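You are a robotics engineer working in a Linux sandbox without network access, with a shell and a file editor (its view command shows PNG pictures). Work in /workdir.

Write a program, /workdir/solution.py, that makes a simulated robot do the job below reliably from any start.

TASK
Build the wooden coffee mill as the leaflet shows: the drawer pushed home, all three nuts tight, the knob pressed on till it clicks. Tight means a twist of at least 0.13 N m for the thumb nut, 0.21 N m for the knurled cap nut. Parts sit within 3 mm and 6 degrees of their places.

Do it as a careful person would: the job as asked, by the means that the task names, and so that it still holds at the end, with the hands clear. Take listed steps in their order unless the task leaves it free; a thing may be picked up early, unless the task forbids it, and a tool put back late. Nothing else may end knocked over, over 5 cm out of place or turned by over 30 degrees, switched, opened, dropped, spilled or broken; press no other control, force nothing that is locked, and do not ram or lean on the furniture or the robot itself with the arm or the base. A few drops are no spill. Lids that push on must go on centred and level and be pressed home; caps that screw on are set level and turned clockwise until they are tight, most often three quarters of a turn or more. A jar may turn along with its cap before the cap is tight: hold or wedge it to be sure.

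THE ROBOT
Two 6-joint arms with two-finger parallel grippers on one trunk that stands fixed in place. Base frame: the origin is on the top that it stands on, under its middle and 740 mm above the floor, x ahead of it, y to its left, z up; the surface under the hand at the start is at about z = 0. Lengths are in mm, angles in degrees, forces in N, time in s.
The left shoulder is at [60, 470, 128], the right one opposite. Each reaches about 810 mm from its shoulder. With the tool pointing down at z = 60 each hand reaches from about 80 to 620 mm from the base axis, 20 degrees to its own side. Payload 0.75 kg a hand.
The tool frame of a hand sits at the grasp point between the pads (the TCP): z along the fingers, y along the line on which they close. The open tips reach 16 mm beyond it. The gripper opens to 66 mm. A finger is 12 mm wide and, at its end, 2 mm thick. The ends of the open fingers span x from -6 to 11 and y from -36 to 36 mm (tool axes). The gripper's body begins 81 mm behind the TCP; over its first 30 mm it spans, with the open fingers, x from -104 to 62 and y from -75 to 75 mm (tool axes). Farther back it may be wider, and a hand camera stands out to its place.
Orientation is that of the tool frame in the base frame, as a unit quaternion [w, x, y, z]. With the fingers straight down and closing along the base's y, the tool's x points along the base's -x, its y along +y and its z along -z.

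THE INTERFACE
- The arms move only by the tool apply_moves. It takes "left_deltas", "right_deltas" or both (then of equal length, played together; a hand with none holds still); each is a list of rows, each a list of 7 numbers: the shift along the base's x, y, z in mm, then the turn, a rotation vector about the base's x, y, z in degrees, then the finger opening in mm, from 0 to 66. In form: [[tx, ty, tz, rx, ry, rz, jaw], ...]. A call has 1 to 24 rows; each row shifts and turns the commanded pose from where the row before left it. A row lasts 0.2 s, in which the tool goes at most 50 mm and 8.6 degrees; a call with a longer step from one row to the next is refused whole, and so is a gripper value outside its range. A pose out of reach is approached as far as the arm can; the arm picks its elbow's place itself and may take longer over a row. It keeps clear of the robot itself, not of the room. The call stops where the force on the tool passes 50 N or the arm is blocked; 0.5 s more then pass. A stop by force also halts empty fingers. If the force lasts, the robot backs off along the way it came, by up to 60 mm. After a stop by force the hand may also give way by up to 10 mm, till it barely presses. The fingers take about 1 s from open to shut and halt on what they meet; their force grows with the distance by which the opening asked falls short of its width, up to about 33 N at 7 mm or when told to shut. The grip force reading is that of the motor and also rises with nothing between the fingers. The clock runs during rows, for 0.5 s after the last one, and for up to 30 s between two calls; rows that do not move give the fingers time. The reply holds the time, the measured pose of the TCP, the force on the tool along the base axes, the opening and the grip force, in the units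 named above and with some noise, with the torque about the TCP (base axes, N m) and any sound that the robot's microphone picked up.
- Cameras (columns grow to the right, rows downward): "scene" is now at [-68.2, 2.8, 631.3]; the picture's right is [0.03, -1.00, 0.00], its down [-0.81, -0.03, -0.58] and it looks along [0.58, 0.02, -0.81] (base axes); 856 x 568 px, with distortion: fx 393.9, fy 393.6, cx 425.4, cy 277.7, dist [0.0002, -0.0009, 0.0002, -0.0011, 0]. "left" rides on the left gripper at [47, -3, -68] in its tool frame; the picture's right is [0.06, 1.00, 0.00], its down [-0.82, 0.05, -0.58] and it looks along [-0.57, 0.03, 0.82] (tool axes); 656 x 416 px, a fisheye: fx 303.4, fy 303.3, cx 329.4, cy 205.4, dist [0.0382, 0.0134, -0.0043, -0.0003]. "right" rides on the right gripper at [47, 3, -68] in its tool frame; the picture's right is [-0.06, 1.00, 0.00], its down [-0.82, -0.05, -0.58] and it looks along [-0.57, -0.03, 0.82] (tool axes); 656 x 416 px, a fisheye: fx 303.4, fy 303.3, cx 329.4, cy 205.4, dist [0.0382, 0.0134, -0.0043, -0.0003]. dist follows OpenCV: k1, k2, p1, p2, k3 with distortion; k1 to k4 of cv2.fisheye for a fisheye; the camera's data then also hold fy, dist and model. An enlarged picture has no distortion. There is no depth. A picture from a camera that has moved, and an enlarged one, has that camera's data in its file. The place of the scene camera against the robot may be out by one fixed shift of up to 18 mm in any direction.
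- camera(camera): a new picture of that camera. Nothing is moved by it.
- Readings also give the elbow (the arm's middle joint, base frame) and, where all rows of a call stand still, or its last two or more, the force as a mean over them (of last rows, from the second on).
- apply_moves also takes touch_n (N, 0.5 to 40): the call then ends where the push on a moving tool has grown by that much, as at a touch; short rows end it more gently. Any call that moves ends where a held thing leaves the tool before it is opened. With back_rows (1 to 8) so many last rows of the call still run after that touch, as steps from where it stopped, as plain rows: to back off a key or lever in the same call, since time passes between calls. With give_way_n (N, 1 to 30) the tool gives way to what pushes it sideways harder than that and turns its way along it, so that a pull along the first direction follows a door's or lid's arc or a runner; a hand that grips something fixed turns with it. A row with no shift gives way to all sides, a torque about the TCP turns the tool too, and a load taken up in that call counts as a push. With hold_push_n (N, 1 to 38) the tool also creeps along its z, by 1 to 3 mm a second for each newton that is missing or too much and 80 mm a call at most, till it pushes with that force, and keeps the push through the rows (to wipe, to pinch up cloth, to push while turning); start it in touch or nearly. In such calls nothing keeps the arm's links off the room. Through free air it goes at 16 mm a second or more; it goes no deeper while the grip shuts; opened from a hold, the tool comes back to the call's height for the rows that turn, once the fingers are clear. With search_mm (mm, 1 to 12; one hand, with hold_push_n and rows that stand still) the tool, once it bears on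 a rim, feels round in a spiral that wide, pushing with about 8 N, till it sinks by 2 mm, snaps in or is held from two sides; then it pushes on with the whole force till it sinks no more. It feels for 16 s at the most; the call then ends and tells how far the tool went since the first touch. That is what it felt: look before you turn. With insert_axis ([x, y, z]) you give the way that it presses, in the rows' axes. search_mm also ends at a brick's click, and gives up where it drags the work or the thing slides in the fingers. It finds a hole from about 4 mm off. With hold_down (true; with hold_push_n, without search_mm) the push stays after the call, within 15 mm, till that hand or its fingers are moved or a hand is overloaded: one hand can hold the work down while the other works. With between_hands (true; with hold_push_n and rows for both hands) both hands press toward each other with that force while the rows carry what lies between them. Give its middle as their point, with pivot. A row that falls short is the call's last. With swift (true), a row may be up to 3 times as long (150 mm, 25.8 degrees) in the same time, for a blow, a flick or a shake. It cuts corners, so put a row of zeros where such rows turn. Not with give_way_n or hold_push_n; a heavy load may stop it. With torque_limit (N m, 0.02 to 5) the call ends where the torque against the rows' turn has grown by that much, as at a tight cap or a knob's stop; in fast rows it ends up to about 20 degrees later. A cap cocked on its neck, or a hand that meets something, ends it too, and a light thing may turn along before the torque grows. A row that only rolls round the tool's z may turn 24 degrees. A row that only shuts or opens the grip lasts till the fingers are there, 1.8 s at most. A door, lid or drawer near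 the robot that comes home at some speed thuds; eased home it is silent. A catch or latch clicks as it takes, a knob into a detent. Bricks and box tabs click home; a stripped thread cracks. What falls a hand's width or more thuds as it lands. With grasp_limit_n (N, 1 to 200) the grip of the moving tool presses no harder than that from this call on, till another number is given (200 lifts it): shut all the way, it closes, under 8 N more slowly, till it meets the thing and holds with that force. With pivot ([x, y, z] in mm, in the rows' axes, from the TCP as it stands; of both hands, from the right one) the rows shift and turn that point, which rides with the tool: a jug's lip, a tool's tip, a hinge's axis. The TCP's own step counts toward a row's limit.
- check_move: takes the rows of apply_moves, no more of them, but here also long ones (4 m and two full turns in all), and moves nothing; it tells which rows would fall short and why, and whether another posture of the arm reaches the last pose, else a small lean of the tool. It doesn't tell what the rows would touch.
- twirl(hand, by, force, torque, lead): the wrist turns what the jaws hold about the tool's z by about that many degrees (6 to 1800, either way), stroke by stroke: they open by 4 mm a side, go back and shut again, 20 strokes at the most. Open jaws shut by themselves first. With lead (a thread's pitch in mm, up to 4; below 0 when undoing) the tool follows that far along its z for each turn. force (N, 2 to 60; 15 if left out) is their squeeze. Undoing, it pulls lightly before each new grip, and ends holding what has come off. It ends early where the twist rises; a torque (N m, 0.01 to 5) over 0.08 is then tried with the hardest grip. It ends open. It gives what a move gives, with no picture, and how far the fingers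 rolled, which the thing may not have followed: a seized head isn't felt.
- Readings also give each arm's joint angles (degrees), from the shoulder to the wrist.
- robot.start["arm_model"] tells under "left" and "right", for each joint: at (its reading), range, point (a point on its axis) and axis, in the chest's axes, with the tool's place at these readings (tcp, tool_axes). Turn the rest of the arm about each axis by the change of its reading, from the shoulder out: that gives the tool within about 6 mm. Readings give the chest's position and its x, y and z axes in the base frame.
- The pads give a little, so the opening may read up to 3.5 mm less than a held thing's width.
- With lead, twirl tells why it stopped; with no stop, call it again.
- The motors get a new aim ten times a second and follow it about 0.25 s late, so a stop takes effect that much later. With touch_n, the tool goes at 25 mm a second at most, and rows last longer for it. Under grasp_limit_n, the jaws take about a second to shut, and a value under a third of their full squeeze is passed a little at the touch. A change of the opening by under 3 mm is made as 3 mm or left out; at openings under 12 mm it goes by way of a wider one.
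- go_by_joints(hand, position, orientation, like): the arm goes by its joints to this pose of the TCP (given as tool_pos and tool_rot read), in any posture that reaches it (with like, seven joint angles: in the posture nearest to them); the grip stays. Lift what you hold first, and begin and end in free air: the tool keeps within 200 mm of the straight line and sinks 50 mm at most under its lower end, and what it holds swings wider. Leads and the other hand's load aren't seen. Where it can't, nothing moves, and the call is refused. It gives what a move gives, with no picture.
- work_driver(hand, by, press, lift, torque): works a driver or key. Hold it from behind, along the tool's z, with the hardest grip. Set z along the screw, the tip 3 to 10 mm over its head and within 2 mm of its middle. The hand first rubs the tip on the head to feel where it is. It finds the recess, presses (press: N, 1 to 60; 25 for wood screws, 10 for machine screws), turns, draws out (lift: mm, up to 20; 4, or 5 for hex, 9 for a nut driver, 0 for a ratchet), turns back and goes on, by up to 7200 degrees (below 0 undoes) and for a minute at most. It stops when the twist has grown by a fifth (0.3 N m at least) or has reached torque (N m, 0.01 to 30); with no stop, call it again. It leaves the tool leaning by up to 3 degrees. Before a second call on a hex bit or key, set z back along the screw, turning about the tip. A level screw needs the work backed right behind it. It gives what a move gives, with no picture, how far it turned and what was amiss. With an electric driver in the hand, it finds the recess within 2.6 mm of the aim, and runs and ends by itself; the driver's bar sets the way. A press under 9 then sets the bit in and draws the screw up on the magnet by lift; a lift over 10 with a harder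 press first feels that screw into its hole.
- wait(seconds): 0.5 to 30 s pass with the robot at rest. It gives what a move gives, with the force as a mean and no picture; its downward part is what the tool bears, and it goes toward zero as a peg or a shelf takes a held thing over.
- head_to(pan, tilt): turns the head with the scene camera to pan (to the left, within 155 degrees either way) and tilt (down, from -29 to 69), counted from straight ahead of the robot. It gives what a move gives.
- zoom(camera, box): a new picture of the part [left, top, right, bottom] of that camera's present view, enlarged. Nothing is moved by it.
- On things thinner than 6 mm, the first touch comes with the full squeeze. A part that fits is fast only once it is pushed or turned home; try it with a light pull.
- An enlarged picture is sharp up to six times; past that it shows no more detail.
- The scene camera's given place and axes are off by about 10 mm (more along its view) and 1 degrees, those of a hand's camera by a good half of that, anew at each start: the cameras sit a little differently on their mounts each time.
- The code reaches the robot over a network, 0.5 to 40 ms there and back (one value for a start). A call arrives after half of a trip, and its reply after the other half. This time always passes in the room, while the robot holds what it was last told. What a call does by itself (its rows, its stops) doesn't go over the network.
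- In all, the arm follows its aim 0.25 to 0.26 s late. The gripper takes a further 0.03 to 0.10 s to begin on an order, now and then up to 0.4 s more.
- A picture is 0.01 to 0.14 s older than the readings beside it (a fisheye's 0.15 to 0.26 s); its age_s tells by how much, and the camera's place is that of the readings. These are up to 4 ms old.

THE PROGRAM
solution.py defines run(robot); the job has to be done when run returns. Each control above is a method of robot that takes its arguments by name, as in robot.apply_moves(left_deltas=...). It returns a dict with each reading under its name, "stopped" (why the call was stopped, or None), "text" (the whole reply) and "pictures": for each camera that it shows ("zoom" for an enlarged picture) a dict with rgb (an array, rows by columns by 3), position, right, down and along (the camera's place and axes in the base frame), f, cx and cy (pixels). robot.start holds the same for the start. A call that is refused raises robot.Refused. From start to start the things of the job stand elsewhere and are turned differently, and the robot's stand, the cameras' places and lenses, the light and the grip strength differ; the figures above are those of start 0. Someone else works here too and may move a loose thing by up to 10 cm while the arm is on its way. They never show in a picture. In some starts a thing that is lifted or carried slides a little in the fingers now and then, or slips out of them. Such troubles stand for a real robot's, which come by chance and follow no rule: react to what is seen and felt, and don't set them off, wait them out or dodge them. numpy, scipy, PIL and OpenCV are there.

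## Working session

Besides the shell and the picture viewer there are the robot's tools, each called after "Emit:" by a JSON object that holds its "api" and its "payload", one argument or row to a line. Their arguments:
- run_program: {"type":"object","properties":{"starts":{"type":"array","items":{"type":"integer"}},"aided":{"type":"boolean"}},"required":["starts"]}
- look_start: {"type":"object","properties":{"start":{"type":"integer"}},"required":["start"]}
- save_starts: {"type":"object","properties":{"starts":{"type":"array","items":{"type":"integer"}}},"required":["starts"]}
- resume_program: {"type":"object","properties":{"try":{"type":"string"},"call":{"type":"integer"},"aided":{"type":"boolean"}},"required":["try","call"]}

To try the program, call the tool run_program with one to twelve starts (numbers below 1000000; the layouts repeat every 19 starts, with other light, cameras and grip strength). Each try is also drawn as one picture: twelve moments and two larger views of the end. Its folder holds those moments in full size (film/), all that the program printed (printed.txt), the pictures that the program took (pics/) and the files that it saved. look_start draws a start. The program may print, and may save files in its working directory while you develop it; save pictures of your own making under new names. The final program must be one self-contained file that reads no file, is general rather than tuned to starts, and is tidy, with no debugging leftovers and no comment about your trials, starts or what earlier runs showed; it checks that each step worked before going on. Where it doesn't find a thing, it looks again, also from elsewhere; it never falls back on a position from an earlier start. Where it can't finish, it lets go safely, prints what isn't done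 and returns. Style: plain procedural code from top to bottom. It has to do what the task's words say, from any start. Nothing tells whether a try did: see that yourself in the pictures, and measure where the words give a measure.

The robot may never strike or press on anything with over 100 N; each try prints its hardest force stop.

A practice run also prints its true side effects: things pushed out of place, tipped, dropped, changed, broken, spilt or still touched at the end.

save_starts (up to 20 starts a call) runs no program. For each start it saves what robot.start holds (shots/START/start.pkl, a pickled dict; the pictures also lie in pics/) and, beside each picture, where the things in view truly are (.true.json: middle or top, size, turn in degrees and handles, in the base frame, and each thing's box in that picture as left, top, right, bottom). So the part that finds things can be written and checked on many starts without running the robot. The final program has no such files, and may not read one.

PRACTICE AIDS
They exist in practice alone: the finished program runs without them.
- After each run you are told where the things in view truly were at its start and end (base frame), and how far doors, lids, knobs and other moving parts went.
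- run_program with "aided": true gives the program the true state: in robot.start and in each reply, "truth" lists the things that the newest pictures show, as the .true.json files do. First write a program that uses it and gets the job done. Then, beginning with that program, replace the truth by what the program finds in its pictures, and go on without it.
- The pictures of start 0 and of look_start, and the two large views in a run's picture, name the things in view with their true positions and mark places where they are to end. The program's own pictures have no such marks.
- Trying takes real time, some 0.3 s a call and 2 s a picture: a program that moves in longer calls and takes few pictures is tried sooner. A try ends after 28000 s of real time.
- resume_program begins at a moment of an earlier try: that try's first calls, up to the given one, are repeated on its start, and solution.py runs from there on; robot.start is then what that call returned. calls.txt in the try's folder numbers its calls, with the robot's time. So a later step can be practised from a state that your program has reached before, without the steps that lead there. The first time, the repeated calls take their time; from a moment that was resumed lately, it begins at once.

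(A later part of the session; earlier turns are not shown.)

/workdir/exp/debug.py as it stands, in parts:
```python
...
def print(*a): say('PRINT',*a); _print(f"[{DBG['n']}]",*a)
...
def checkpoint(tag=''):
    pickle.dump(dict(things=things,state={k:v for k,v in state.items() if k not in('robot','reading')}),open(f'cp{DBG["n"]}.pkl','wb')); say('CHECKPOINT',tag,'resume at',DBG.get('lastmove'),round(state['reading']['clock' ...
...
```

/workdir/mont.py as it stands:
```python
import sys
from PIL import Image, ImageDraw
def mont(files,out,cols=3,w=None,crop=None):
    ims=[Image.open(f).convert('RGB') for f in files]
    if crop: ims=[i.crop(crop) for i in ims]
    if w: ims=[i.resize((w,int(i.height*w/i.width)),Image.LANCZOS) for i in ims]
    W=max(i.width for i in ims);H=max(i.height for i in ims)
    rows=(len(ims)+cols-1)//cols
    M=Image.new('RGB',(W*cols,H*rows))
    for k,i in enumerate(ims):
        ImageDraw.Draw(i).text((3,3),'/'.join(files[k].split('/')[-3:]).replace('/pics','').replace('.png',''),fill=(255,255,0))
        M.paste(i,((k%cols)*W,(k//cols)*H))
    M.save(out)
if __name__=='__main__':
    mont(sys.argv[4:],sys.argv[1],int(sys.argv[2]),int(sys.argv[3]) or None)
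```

```bash
cd /workdir && python3 - <<'P'
import glob,os
from mont import mont
fs=sorted(glob.glob('runs/053_start108/pics/*zoom.png'),key=lambda f:int(os.path.basename(f).split('_')[0]))
fs=[f for f in fs if 250<int(os.path.basename(f).split('_')[0])<420]
print(len(fs)); mont(fs[:48],'m.png',8,230)
P
```

```text
33
```

View /workdir/m.png

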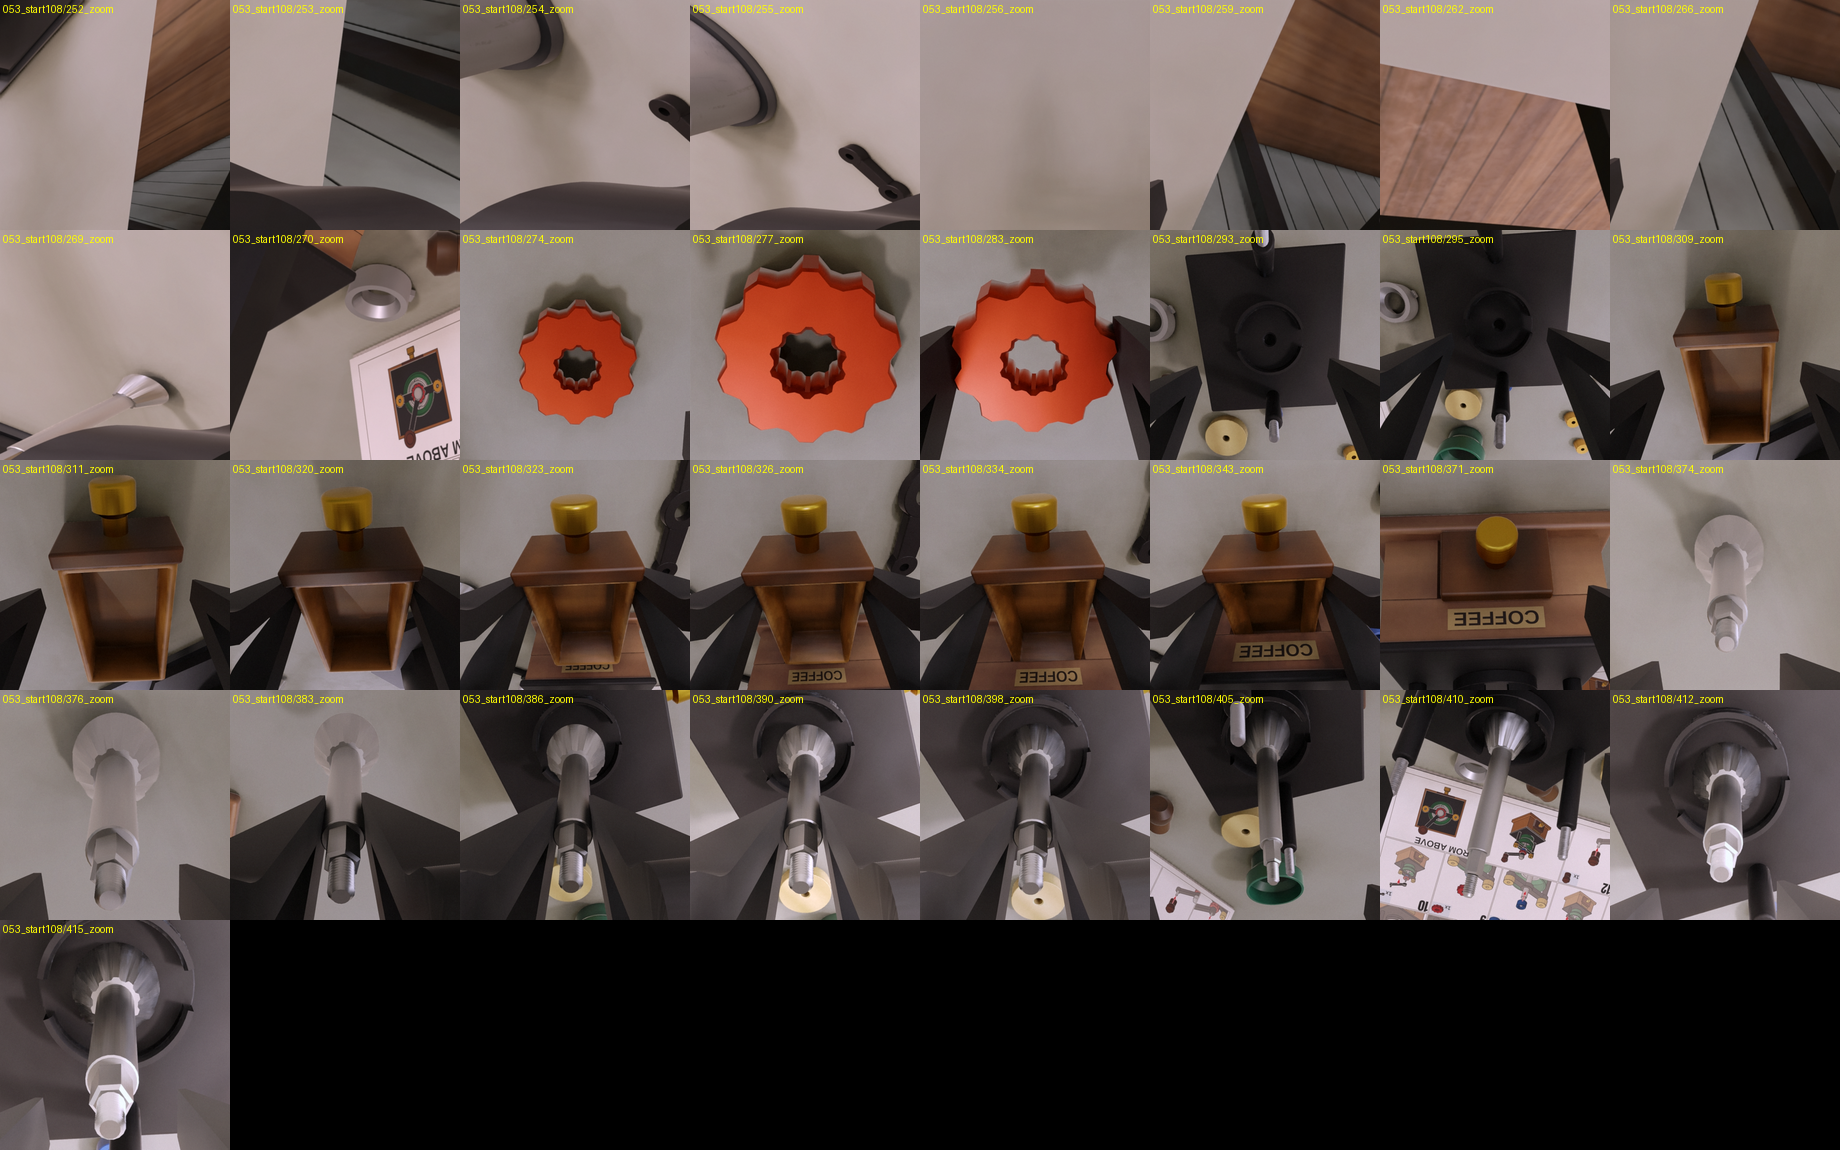

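```bash
cd /workdir && cp solution.py sol_v20.py && rm -rf src_v20 && cp -r src src_v20 && rm -rf runs/052_*/pics && grep -c "say(\|checkpoint(\|truth\|open(" solution.py
```

```text
0
```

Emit:
{"api": "run_program", "payload": {
  "starts": [111,115,117,118,121,122,123,125,130,131,132,139],
  "aided": false
}}

```text
start 111: the program ran to its end; ended at 1578 s after 954 calls; force stops 0; side effects: none; picture: runs/055_start111/film.png
truly, at the start (base frame, mm): mill case middle [355.0, 43.0, 69.0], turned 166.0 degrees; burr shaft middle [202.0, 132.0, 47.0], turned 45.0 degrees; ring burr middle [224.0, 380.0, 1.0], turned 76.0 degrees; mill hopper middle [339.0, 373.0, 16.0], turned 13.0 degrees; bearing bridge middle [123.0, 278.0, -4.0], turned 164.0 degrees; nylon collar middle [312.0, -103.0, -2.0], turned -41.0 degrees; notched wheel middle [317.0, -211.0, -4.0], turned 7.0 degrees; mill crank middle [394.0, -115.0, 4.0], turned 86.0 degrees; mill drawer middle [530.0, -255.0, 11.0], turned -4.0 degrees; thumb nut middle [250.0, 170.0, -2.0], turned 70.0 degrees; thumb nut middle [483.0, 349.0, -2.0], turned -139.0 degrees; knurled cap nut middle [247.0, -59.0, 1.0], turned -133.0 degrees; crank knob middle [249.0, -164.0, 5.0], turned -136.0 degrees; shaft block middle [395.0, 181.0, -1.0], turned -85.0 degrees; leaflet middle [608.0, 91.0, 124.0], turned -73.0 degrees
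truly, at the end (base frame, mm): mill case middle [162.0, -32.0, 69.0], turned 101.0 degrees; burr shaft middle [162.0, -32.0, 128.0], turned 32.0 degrees; ring burr middle [162.0, -32.0, 89.0], turned 101.0 degrees; mill hopper middle [163.0, -33.0, 96.0], turned 100.0 degrees; bearing bridge middle [162.0, -32.0, 132.0], turned 101.0 degrees; nylon collar middle [162.0, -32.0, 144.0], turned -26.0 degrees; notched wheel middle [162.0, -32.0, 155.0], turned -18.0 degrees; mill crank middle [124.0, -19.0, 172.0], turned 161.0 degrees; mill drawer middle [186.0, -27.0, 23.0], turned 101.0 degrees; thumb nut middle [171.0, -81.0, 144.0], turned -79.0 degrees; thumb nut middle [153.0, 17.0, 144.0], turned -149.0 degrees; knurled cap nut middle [162.0, -32.0, 183.0], turned 3.0 degrees; crank knob middle [86.0, -5.0, 188.0], turned 175.0 degrees; shaft block middle [395.0, 181.0, -1.0], turned -85.0 degrees
Trying again, as the cap nut is not where it was.
The mill is built.

start 115: the program ran to its end; ended at 1511 s after 914 calls; force stops 0; side effects: none; picture: runs/055_start115/film.png
truly, at the start (base frame, mm): mill case middle [301.0, -37.0, 73.0], turned -100.0 degrees; burr shaft middle [83.0, 108.0, 50.0], turned -167.0 degrees; ring burr middle [338.0, 248.0, 4.0], turned 170.0 degrees; mill hopper middle [478.0, 229.0, 20.0], turned -78.0 degrees; bearing bridge middle [165.0, -2.0, 0.0], turned 139.0 degrees; nylon collar middle [317.0, 94.0, 1.0], turned -74.0 degrees; notched wheel middle [156.0, -95.0, -1.0], turned 166.0 degrees; mill crank middle [259.0, -141.0, 7.0], turned -177.0 degrees; mill drawer middle [349.0, -273.0, 15.0], turned 1.0 degrees; thumb nut middle [574.0, 317.0, 1.0], turned -109.0 degrees; thumb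 nut middle [140.0, 198.0, 1.0], turned -82.0 degrees; knurled cap nut middle [134.0, -271.0, 4.0], turned 64.0 degrees; crank knob middle [212.0, -409.0, 9.0], turned 32.0 degrees; shaft block middle [423.0, 77.0, 3.0], turned -100.0 degrees; leaflet middle [544.0, -204.0, 127.0], turned -95.0 degrees
truly, at the end (base frame, mm): mill case middle [201.0, -33.0, 73.0], turned -59.0 degrees; burr shaft middle [201.0, -33.0, 131.0], turned 173.0 degrees; ring burr middle [201.0, -33.0, 92.0], turned 122.0 degrees; mill hopper middle [201.0, -32.0, 100.0], turned 35.0 degrees; bearing bridge middle [201.0, -33.0, 135.0], turned 121.0 degrees; nylon collar middle [201.0, -33.0, 147.0], turned -98.0 degrees; notched wheel middle [201.0, -33.0, 158.0], turned 67.0 degrees; mill crank middle [240.0, -32.0, 176.0], turned 1.0 degrees; mill drawer middle [180.0, -45.0, 27.0], turned -59.0 degrees; thumb nut middle [175.0, 10.0, 147.0], turned -3.0 degrees; thumb nut middle [227.0, -75.0, 147.0], turned 11.0 degrees; knurled cap nut middle [201.0, -33.0, 186.0], turned -159.0 degrees; crank knob middle [281.0, -31.0, 191.0], turned -12.0 degrees; leaflet middle [544.0, -204.0, 127.0], turned -95.0 degrees
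The mill is built.

start 117: the program ran to its end; ended at 1592 s after 981 calls; force stops 0; side effects: none; picture: runs/055_start117/film.png
truly, at the start (base frame, mm): mill case middle [258.0, 25.0, 74.0], turned -90.0 degrees; burr shaft middle [417.0, 13.0, 52.0], turned 77.0 degrees; ring burr middle [237.0, 299.0, 5.0], turned -114.0 degrees; mill hopper middle [137.0, 293.0, 21.0], turned 180.0 degrees; bearing bridge middle [79.0, 187.0, 1.0], turned 23.0 degrees; nylon collar middle [334.0, -123.0, 2.0], turned -49.0 degrees; notched wheel middle [107.0, 61.0, 0.0], turned 146.0 degrees; mill crank middle [257.0, -133.0, 8.0], turned 82.0 degrees; mill drawer middle [71.0, -280.0, 16.0], turned -117.0 degrees; thumb nut middle [335.0, 352.0, 2.0], turned -8.0 degrees; thumb nut middle [448.0, 93.0, 2.0], turned 152.0 degrees; knurled cap nut middle [81.0, -39.0, 5.0], turned -59.0 degrees; crank knob middle [121.0, -104.0, 10.0], turned 164.0 degrees; shaft block middle [346.0, 171.0, 4.0], turned -80.0 degrees; leaflet middle [596.0, 80.0, 128.0], turned -83.0 degrees
truly, at the end (base frame, mm): mill case middle [222.0, 59.0, 74.0], turned 0.0 degrees; burr shaft middle [223.0, 59.0, 132.0], turned 60.0 degrees; ring burr middle [222.0, 59.0, 93.0], turned -180.0 degrees; mill hopper middle [222.0, 59.0, 101.0], turned -44.0 degrees; bearing bridge middle [223.0, 59.0, 137.0], turned -180.0 degrees; nylon collar middle [223.0, 59.0, 148.0], turned -16.0 degrees; notched wheel middle [223.0, 59.0, 159.0], turned 75.0 degrees; mill crank middle [241.0, 94.0, 177.0], turned 61.0 degrees; mill drawer middle [223.0, 35.0, 28.0], turned 1.0 degrees; thumb nut middle [172.0, 59.0, 148.0], turned 66.0 degrees; thumb nut middle [272.0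, 60.0, 148.0], turned -97.0 degrees; knurled cap nut middle [223.0, 59.0, 187.0], turned 19.0 degrees; crank knob middle [261.0, 129.0, 193.0], turned 43.0 degrees; shaft block middle [346.0, 171.0, 4.0], turned -80.0 degrees
Trying again, as the crank does not sit in the fingers as it should.
The mill is built.

start 118: the program ran to its end; ended at 1607 s after 964 calls; force stops 0; side effects: none; picture: runs/055_start118/film.png
truly, at the start (base frame, mm): mill case middle [283.0, 99.0, 70.0], turned -109.0 degrees; burr shaft middle [378.0, -143.0, 48.0], turned 95.0 degrees; ring burr middle [350.0, 288.0, 2.0], turned -151.0 degrees; mill hopper middle [502.0, 252.0, 17.0], turned 163.0 degrees; bearing bridge middle [88.0, 93.0, -3.0], turned -30.0 degrees; nylon collar middle [143.0, -343.0, -1.0], turned -37.0 degrees; notched wheel middle [94.0, -219.0, -3.0], turned -13.0 degrees; mill crank middle [316.0, -104.0, 5.0], turned 66.0 degrees; mill drawer middle [459.0, -283.0, 12.0], turned 57.0 degrees; thumb nut middle [512.0, 99.0, -1.0], turned -123.0 degrees; thumb nut middle [267.0, 303.0, -1.0], turned 131.0 degrees; knurled cap nut middle [330.0, -296.0, 2.0], turned -113.0 degrees; crank knob middle [156.0, -136.0, 6.0], turned 92.0 degrees; shaft block middle [443.0, 166.0, 0.0], turned -97.0 degrees; leaflet middle [657.0, 39.0, 125.0], turned -97.0 degrees
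truly, at the end (base frame, mm): mill case middle [211.0, -45.0, 70.0], turned -66.0 degrees; burr shaft middle [211.0, -45.0, 128.0], turned 110.0 degrees; ring burr middle [211.0, -45.0, 90.0], turned 116.0 degrees; mill hopper middle [211.0, -46.0, 97.0], turned -97.0 degrees; bearing bridge middle [211.0, -46.0, 133.0], turned -66.0 degrees; nylon collar middle [211.0, -46.0, 144.0], turned 58.0 degrees; notched wheel middle [211.0, -46.0, 155.0], turned -80.0 degrees; mill crank middle [250.0, -50.0, 173.0], turned -6.0 degrees; mill drawer middle [190.0, -56.0, 24.0], turned -66.0 degrees; thumb nut middle [232.0, -91.0, 144.0], turned -36.0 degrees; thumb nut middle [191.0, 0.0, 144.0], turned -172.0 degrees; knurled cap nut middle [211.0, -45.0, 184.0], turned 62.0 degrees; crank knob middle [291.0, -54.0, 189.0], turned 116.0 degrees; shaft block middle [443.0, 166.0, 0.0], turned -97.0 degrees
Trying again, as the thumb nut 2 slipped from the fingers.
The mill is built.

start 121: the program ran to its end; ended at 1497 s after 884 calls; force stops 0; side effects: none; picture: runs/055_start121/film.png
truly, at the start (base frame, mm): mill case middle [350.0, -44.0, 71.0], turned -98.0 degrees; burr shaft middle [391.0, 167.0, 49.0], turned -159.0 degrees; ring burr middle [432.0, 455.0, 3.0], turned 6.0 degrees; mill hopper middle [427.0, 353.0, 18.0], turned 29.0 degrees; bearing bridge middle [94.0, 228.0, -2.0], turned 80.0 degrees; nylon collar middle [242.0, 44.0, 0.0], turned -44.0 degrees; notched wheel middle [162.0, 77.0, -2.0], turned 102.0 degrees; mill crank middle [341.0, -186.0, 6.0], turned 12.0 degrees; mill drawer middle [158.0, -294.0, 13.0], turned 102.0 degrees; thumb nut middle [488.0, 238.0, 0.0], turned 30.0 degrees; thumb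 nut middle [610.0, 177.0, 0.0], turned -162.0 degrees; knurled cap nut middle [130.0, -22.0, 3.0], turned 128.0 degrees; crank knob middle [291.0, 166.0, 7.0], turned 106.0 degrees; shaft block middle [459.0, 145.0, 1.0], turned -94.0 degrees; leaflet middle [637.0, -112.0, 126.0], turned -104.0 degrees
truly, at the end (base frame, mm): mill case middle [260.0, -63.0, 71.0], turned -70.0 degrees; burr shaft middle [260.0, -63.0, 130.0], turned 166.0 degrees; ring burr middle [260.0, -63.0, 91.0], turned -69.0 degrees; mill hopper middle [260.0, -63.0, 98.0], turned 149.0 degrees; bearing bridge middle [260.0, -63.0, 134.0], turned 110.0 degrees; nylon collar middle [260.0, -63.0, 146.0], turned -130.0 degrees; notched wheel middle [260.0, -63.0, 157.0], turned 74.0 degrees; mill crank middle [299.0, -70.0, 175.0], turned -11.0 degrees; mill drawer middle [237.0, -70.0, 25.0], turned -70.0 degrees; thumb nut middle [242.0, -16.0, 146.0], turned 122.0 degrees; thumb nut middle [277.0, -110.0, 146.0], turned -176.0 degrees; knurled cap nut middle [260.0, -63.0, 185.0], turned 52.0 degrees; crank knob middle [338.0, -78.0, 190.0], turned -131.0 degrees; shaft block middle [459.0, 145.0, 1.0], turned -94.0 degrees
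The mill is built.

start 122: the program ran to its end; ended at 1687 s after 975 calls; force stops 0; side effects: none; picture: runs/055_start122/film.png
truly, at the start (base frame, mm): mill case middle [10.0, 131.0, 75.0], turned 93.0 degrees; burr shaft middle [-101.0, 74.0, 53.0], turned -11.0 degrees; ring burr middle [-127.0, 152.0, 7.0], turned -3.0 degrees; mill hopper middle [146.0, -295.0, 22.0], turned -1.0 degrees; bearing bridge middle [36.0, -80.0, 2.0], turned -5.0 degrees; nylon collar middle [226.0, 407.0, 4.0], turned 117.0 degrees; notched wheel middle [104.0, 28.0, 2.0], turned -3.0 degrees; mill crank middle [-63.0, 314.0, 10.0], turned 165.0 degrees; mill drawer middle [180.0, 284.0, 17.0], turned 71.0 degrees; thumb nut middle [229.0, 45.0, 4.0], turned 56.0 degrees; thumb nut middle [185.0, -141.0, 4.0], turned 76.0 degrees; knurled cap nut middle [-168.0, 245.0, 7.0], turned 144.0 degrees; crank knob middle [124.0, 180.0, 11.0], turned 35.0 degrees
truly, at the end (base frame, mm): mill case middle [91.0, 163.0, 75.0], turned 82.0 degrees; burr shaft middle [91.0, 164.0, 134.0], turned 134.0 degrees; ring burr middle [91.0, 163.0, 95.0], turned -98.0 degrees; mill hopper middle [91.0, 163.0, 102.0], turned 65.0 degrees; bearing bridge middle [91.0, 164.0, 138.0], turned -98.0 degrees; nylon collar middle [91.0, 164.0, 150.0], turned 50.0 degrees; notched wheel middle [91.0, 164.0, 161.0], turned -7.0 degrees; mill crank middle [59.0, 188.0, 178.0], turned 142.0 degrees; mill drawer middle [114.0, 159.0, 29.0], turned 82.0 degrees; thumb nut middle [84.0, 114.0, 150.0], turned -173.0 degrees; thumb nut middle [97.0, 213.0, 150.0], turned -175.0 degrees; knurled cap nut middle [90.0, 164.0, 189.0], turned -47.0 degrees; crank knob middle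 [27.0, 213.0, 194.0], turned -152.0 degrees
The mill is built.

start 123: the program ran to its end; ended at 1603 s after 975 calls; force stops 0; side effects: none; picture: runs/055_start123/film.png
truly, at the start (base frame, mm): mill case middle [392.0, 51.0, 76.0], turned 171.0 degrees; burr shaft middle [208.0, 332.0, 53.0], turned -87.0 degrees; ring burr middle [314.0, 450.0, 7.0], turned -11.0 degrees; mill hopper middle [353.0, 314.0, 23.0], turned 166.0 degrees; bearing bridge middle [257.0, 227.0, 3.0], turned 170.0 degrees; nylon collar middle [146.0, 106.0, 4.0], turned 67.0 degrees; notched wheel middle [452.0, -217.0, 2.0], turned 36.0 degrees; mill crank middle [229.0, 81.0, 10.0], turned -35.0 degrees; mill drawer middle [71.0, -265.0, 18.0], turned 170.0 degrees; thumb nut middle [291.0, 518.0, 4.0], turned 13.0 degrees; thumb nut middle [73.0, 132.0, 4.0], turned 102.0 degrees; knurled cap nut middle [292.0, -216.0, 7.0], turned 141.0 degrees; crank knob middle [339.0, -67.0, 12.0], turned -97.0 degrees; shaft block middle [387.0, 188.0, 25.0], turned -89.0 degrees; leaflet middle [607.0, 37.0, 130.0], turned -90.0 degrees
truly, at the end (base frame, mm): mill case middle [167.0, -33.0, 76.0], turned 83.0 degrees; burr shaft middle [167.0, -33.0, 134.0], turned -112.0 degrees; ring burr middle [167.0, -33.0, 95.0], turned -98.0 degrees; mill hopper middle [167.0, -33.0, 103.0], turned -94.0 degrees; bearing bridge middle [167.0, -33.0, 139.0], turned 83.0 degrees; nylon collar middle [167.0, -33.0, 150.0], turned 67.0 degrees; notched wheel middle [167.0, -33.0, 161.0], turned 80.0 degrees; mill crank middle [135.0, -9.0, 179.0], turned 143.0 degrees; mill drawer middle [191.0, -36.0, 30.0], turned 84.0 degrees; thumb nut middle [173.0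, 17.0, 150.0], turned 47.0 degrees; thumb nut middle [160.0, -83.0, 150.0], turned -76.0 degrees; knurled cap nut middle [167.0, -33.0, 189.0], turned -63.0 degrees; crank knob middle [103.0, 15.0, 195.0], turned 159.0 degrees; shaft block middle [387.0, 188.0, 25.0], turned -89.0 degrees
Trying again, as the crank slipped from the fingers.
Trying again, as the bridge slipped from the fingers.
The mill is built.

start 125: the program ran to its end; ended at 1590 s after 947 calls; force stops 0; side effects: none; picture: runs/055_start125/film.png
truly, at the start (base frame, mm): mill case middle [219.0, 46.0, 71.0], turned -120.0 degrees; burr shaft middle [262.0, -89.0, 57.0], turned 121.0 degrees; ring burr middle [527.0, 184.0, 2.0], turned 119.0 degrees; mill hopper middle [525.0, 317.0, 18.0], turned 161.0 degrees; bearing bridge middle [373.0, 200.0, -2.0], turned -41.0 degrees; nylon collar middle [226.0, -196.0, -1.0], turned 76.0 degrees; notched wheel middle [266.0, -99.0, -3.0], turned 58.0 degrees; mill crank middle [260.0, -310.0, 5.0], turned 92.0 degrees; mill drawer middle [34.0, -131.0, 13.0], turned -123.0 degrees; thumb nut middle [228.0, 416.0, -1.0], turned -21.0 degrees; thumb nut middle [432.0, 36.0, -1.0], turned -2.0 degrees; knurled cap nut middle [159.0, -109.0, 2.0], turned -169.0 degrees; crank knob middle [122.0, 114.0, 7.0], turned -75.0 degrees; shaft block middle [373.0, 112.0, 20.0], turned -120.0 degrees
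truly, at the end (base frame, mm): mill case middle [190.0, 36.0, 71.0], turned -152.0 degrees; burr shaft middle [190.0, 36.0, 129.0], turned 80.0 degrees; ring burr middle [190.0, 36.0, 90.0], turned 27.0 degrees; mill hopper middle [190.0, 36.0, 98.0], turned 98.0 degrees; bearing bridge middle [190.0, 36.0, 134.0], turned -152.0 degrees; nylon collar middle [190.0, 36.0, 145.0], turned 103.0 degrees; notched wheel middle [190.0, 36.0, 156.0], turned 71.0 degrees; mill crank middle [189.0, -5.0, 174.0], turned -92.0 degrees; mill drawer middle [178.0, 57.0, 25.0], turned -152.0 degrees; thumb nut middle [234.0, 60.0, 145.0], turned 52.0 degrees; thumb nut middle [146.0, 13.0, 145.0], turned 33.0 degrees; knurled cap nut middle [190.0, 35.0, 184.0], turned -117.0 degrees; crank knob middle [188.0, -45.0, 189.0], turned 118.0 degrees; shaft block middle [373.0, 112.0, 20.0], turned -120.0 degrees; leaflet middle [508.0, -117.0, 125.0], turned -121.0 degrees
The mill is built.

start 130: the program ran to its end; ended at 1654 s after 993 calls; force stops 0; side effects: none; picture: runs/055_start130/film.png
truly, at the start (base frame, mm): mill case middle [355.0, 43.0, 69.0], turned 166.0 degrees; burr shaft middle [202.0, 132.0, 47.0], turned 45.0 degrees; ring burr middle [224.0, 380.0, 1.0], turned 76.0 degrees; mill hopper middle [339.0, 373.0, 16.0], turned 13.0 degrees; bearing bridge middle [123.0, 278.0, -4.0], turned 164.0 degrees; nylon collar middle [312.0, -103.0, -2.0], turned -41.0 degrees; notched wheel middle [317.0, -211.0, -4.0], turned 7.0 degrees; mill crank middle [394.0, -115.0, 4.0], turned 86.0 degrees; mill drawer middle [530.0, -255.0, 11.0], turned -4.0 degrees; thumb nut middle [250.0, 170.0, -2.0], turned 70.0 degrees; thumb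 nut middle [483.0, 349.0, -2.0], turned -139.0 degrees; knurled cap nut middle [247.0, -59.0, 1.0], turned -133.0 degrees; crank knob middle [249.0, -164.0, 5.0], turned -136.0 degrees; shaft block middle [395.0, 181.0, -1.0], turned -85.0 degrees; leaflet middle [608.0, 91.0, 124.0], turned -73.0 degrees
truly, at the end (base frame, mm): mill case middle [148.0, -31.0, 69.0], turned 91.0 degrees; burr shaft middle [148.0, -32.0, 128.0], turned 28.0 degrees; ring burr middle [148.0, -31.0, 89.0], turned -93.0 degrees; mill hopper middle [148.0, -32.0, 96.0], turned 88.0 degrees; bearing bridge middle [148.0, -32.0, 132.0], turned 92.0 degrees; nylon collar middle [148.0, -32.0, 144.0], turned -19.0 degrees; notched wheel middle [147.0, -32.0, 155.0], turned 38.0 degrees; mill crank middle [113.0, -13.0, 173.0], turned 152.0 degrees; mill drawer middle [172.0, -30.0, 23.0], turned 91.0 degrees; thumb nut middle [149.0, -81.0, 144.0], turned -175.0 degrees; thumb nut middle [147.0, 19.0, 144.0], turned -121.0 degrees; knurled cap nut middle [148.0, -32.0, 183.0], turned -32.0 degrees; crank knob middle [77.0, 6.0, 188.0], turned 168.0 degrees; shaft block middle [395.0, 181.0, -1.0], turned -85.0 degrees
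Trying again, as the ring is not where it was.
The mill is built.

start 131: the program ran to its end; ended at 1522 s after 900 calls; force stops 0; side effects: none; picture: runs/055_start131/film.png
truly, at the start (base frame, mm): mill case middle [345.0, -25.0, 76.0], turned 62.0 degrees; burr shaft middle [172.0, 90.0, 54.0], turned 42.0 degrees; ring burr middle [279.0, 339.0, 8.0], turned 73.0 degrees; mill hopper middle [401.0, 260.0, 23.0], turned -106.0 degrees; bearing bridge middle [216.0, 202.0, 3.0], turned -14.0 degrees; nylon collar middle [469.0, -267.0, 5.0], turned -15.0 degrees; notched wheel middle [209.0, -154.0, 3.0], turned 166.0 degrees; mill crank middle [166.0, -30.0, 11.0], turned 94.0 degrees; mill drawer middle [232.0, -324.0, 18.0], turned 54.0 degrees; thumb nut middle [343.0, 168.0, 5.0], turned 81.0 degrees; thumb nut middle [564.0, 324.0, 5.0], turned 154.0 degrees; knurled cap nut middle [447.0, -166.0, 8.0], turned -48.0 degrees; crank knob middle [390.0, -170.0, 12.0], turned 95.0 degrees; shaft block middle [426.0, 153.0, 6.0], turned 90.0 degrees; leaflet middle [632.0, -92.0, 131.0], turned -85.0 degrees
truly, at the end (base frame, mm): mill case middle [168.0, -47.0, 76.0], turned 91.0 degrees; burr shaft middle [168.0, -47.0, 135.0], turned 12.0 degrees; ring burr middle [168.0, -47.0, 96.0], turned 91.0 degrees; mill hopper middle [168.0, -48.0, 103.0], turned -42.0 degrees; bearing bridge middle [168.0, -47.0, 139.0], turned -89.0 degrees; nylon collar middle [168.0, -47.0, 151.0], turned 47.0 degrees; notched wheel middle [168.0, -47.0, 162.0], turned -134.0 degrees; mill crank middle [133.0, -28.0, 180.0], turned 151.0 degrees; mill drawer middle [192.0, -46.0, 30.0], turned 91.0 degrees; thumb nut middle [167.0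, 3.0, 151.0], turned 174.0 degrees; thumb nut middle [169.0, -97.0, 151.0], turned -84.0 degrees; knurled cap nut middle [168.0, -47.0, 190.0], turned 134.0 degrees; crank knob middle [98.0, -9.0, 195.0], turned 57.0 degrees; shaft block middle [426.0, 153.0, 6.0], turned 90.0 degrees
Trying again, as the thumb nut 1 is not where it was.
The mill is built.

start 132: the program ran to its end; ended at 1836 s after 1049 calls; force stops 0; side effects: none; picture: runs/055_start132/film.png
truly, at the start (base frame, mm): mill case middle [300.0, 10.0, 77.0], turned -99.0 degrees; burr shaft middle [138.0, 284.0, 55.0], turned -136.0 degrees; ring burr middle [169.0, 377.0, 9.0], turned -34.0 degrees; mill hopper middle [282.0, 393.0, 24.0], turned 45.0 degrees; bearing bridge middle [127.0, 70.0, 4.0], turned -105.0 degrees; nylon collar middle [174.0, -123.0, 6.0], turned 81.0 degrees; notched wheel middle [472.0, 59.0, 4.0], turned -128.0 degrees; mill crank middle [456.0, -141.0, 12.0], turned 131.0 degrees; mill drawer middle [212.0, -268.0, 19.0], turned 60.0 degrees; thumb nut middle [470.0, 153.0, 6.0], turned -166.0 degrees; thumb nut middle [354.0, 503.0, 6.0], turned 130.0 degrees; knurled cap nut middle [314.0, -209.0, 9.0], turned -176.0 degrees; crank knob middle [363.0, -302.0, 13.0], turned 160.0 degrees; shaft block middle [410.0, 241.0, 26.0], turned -82.0 degrees; leaflet middle [622.0, 235.0, 132.0], turned -92.0 degrees
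truly, at the end (base frame, mm): mill case middle [281.0, 120.0, 77.0], turned -27.0 degrees; burr shaft middle [281.0, 120.0, 136.0], turned -155.0 degrees; ring burr middle [281.0, 120.0, 97.0], turned -27.0 degrees; mill hopper middle [281.0, 119.0, 104.0], turned 110.0 degrees; bearing bridge middle [281.0, 119.0, 140.0], turned -27.0 degrees; nylon collar middle [281.0, 120.0, 152.0], turned 83.0 degrees; notched wheel middle [281.0, 120.0, 163.0], turned -93.0 degrees; mill crank middle [314.0, 142.0, 181.0], turned 34.0 degrees; mill drawer middle [271.0, 98.0, 31.0], turned -27.0 degrees; thumb nut middle [237.0, 142.0, 152.0], turned -52.0 degrees; thumb nut middle [326.0, 97.0, 152.0], turned -150.0 degrees; knurled cap nut middle [281.0, 120.0, 191.0], turned 26.0 degrees; crank knob middle [348.0, 164.0, 196.0], turned -10.0 degrees; shaft block middle [410.0, 241.0, 26.0], turned -82.0 degrees; leaflet middle [622.0, 235.0, 132.0], turned -92.0 degrees
The mill is built.

start 139: the program ran to its end; ended at 1556 s after 964 calls; force stops 0; side effects: none; picture: runs/055_start139/film.png
truly, at the start (base frame, mm): mill case middle [310.0, 79.0, 74.0], turned -99.0 degrees; burr shaft middle [451.0, 13.0, 52.0], turned -21.0 degrees; ring burr middle [465.0, 257.0, 6.0], turned 146.0 degrees; mill hopper middle [439.0, 436.0, 21.0], turned -38.0 degrees; bearing bridge middle [209.0, 417.0, 1.0], turned -120.0 degrees; nylon collar middle [142.0, 247.0, 3.0], turned 34.0 degrees; notched wheel middle [409.0, -205.0, 1.0], turned -142.0 degrees; mill crank middle [118.0, -15.0, 9.0], turned 60.0 degrees; mill drawer middle [178.0, -325.0, 16.0], turned -65.0 degrees; thumb nut middle [226.0, 178.0, 3.0], turned 0.0 degrees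; thumb nut middle [273.0, 261.0, 3.0], turned 9.0 degrees; knurled cap nut middle [394.0, -39.0, 6.0], turned 120.0 degrees; crank knob middle [319.0, -74.0, 10.0], turned 148.0 degrees; shaft block middle [401.0, 189.0, 4.0], turned -104.0 degrees; leaflet middle [607.0, 56.0, 129.0], turned -103.0 degrees
truly, at the end (base frame, mm): mill case middle [302.0, 103.0, 74.0], turned -38.0 degrees; burr shaft middle [302.0, 102.0, 132.0], turned -47.0 degrees; ring burr middle [302.0, 102.0, 94.0], turned 142.0 degrees; mill hopper middle [302.0, 102.0, 101.0], turned 16.0 degrees; bearing bridge middle [302.0, 102.0, 137.0], turned 142.0 degrees; nylon collar middle [302.0, 103.0, 148.0], turned 37.0 degrees; notched wheel middle [302.0, 103.0, 159.0], turned -144.0 degrees; mill crank middle [339.0, 117.0, 177.0], turned 21.0 degrees; mill drawer middle [288.0, 83.0, 28.0], turned -38.0 degrees; thumb nut middle [263.0, 133.0, 148.0], turned 168.0 degrees; thumb nut middle [342.0, 72.0, 148.0], turned 115.0 degrees; knurled cap nut middle [302.0, 102.0, 188.0], turned -77.0 degrees; crank knob middle [377.0, 131.0, 193.0], turned 38.0 degrees; shaft block middle [401.0, 189.0, 4.0], turned -104.0 degrees
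Trying again, as the fingers do not get round the drawer.
Trying again, as the fingers do not get round the drawer.
The mill is built.
```

```bash
cd /workdir && cmp solution.py sol_v20.py && echo "solution.py is the file just run"; grep -n "^import\|^from" solution.py; grep -n -i "start [0-9]\|trial\|debug\|layout\|earlier\|todo\|pickle\|open(\|imwrite\|truth" solution.py; grep -n "print(" solution.py; head -12 solution.py
```

```text
solution.py is the file just run
7:import itertools
9:import cv2
10:import numpy as np
11:from scipy import ndimage, optimize
12:from scipy.spatial.transform import Rotation
2625:                print(f'Trying again, as {trouble}.')
2630:                print(f'The drawer may have come out, and {trouble}.')
2641:        print('The mill is built.')
2643:        print(f'Stopped: {trouble}. Not done:', ', '.join(name for name in SEATS if name not in state['done']))
2649:            print(f'The {hand} hand is not clear: {trouble}.')
"""Builds the wooden coffee mill in the leaflet's order.

Things are found by fitting the edges of simple solid models to the pictures. Each part is taken up, lined up over its
seat by the hand's camera, put on, and looked at from the side before the next one comes. After a mishap the hands are
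freed, the mill and the part are found again, and the step is repeated.
"""
import itertools

import cv2
import numpy as np
from scipy import ndimage, optimize
from scipy.spatial.transform import Rotation
```

View /workdir/runs/055_start123/film.png

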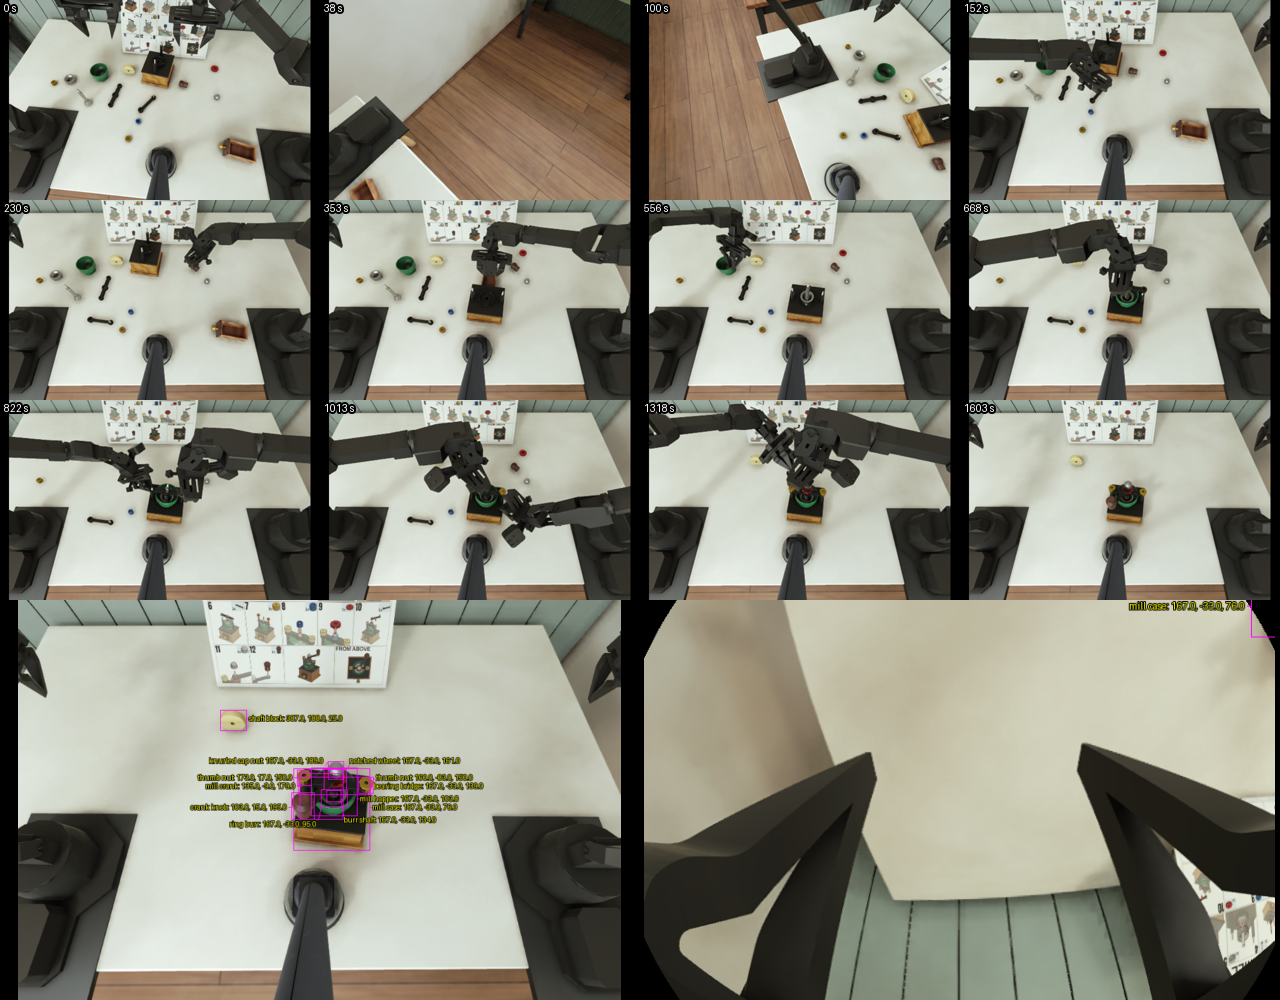

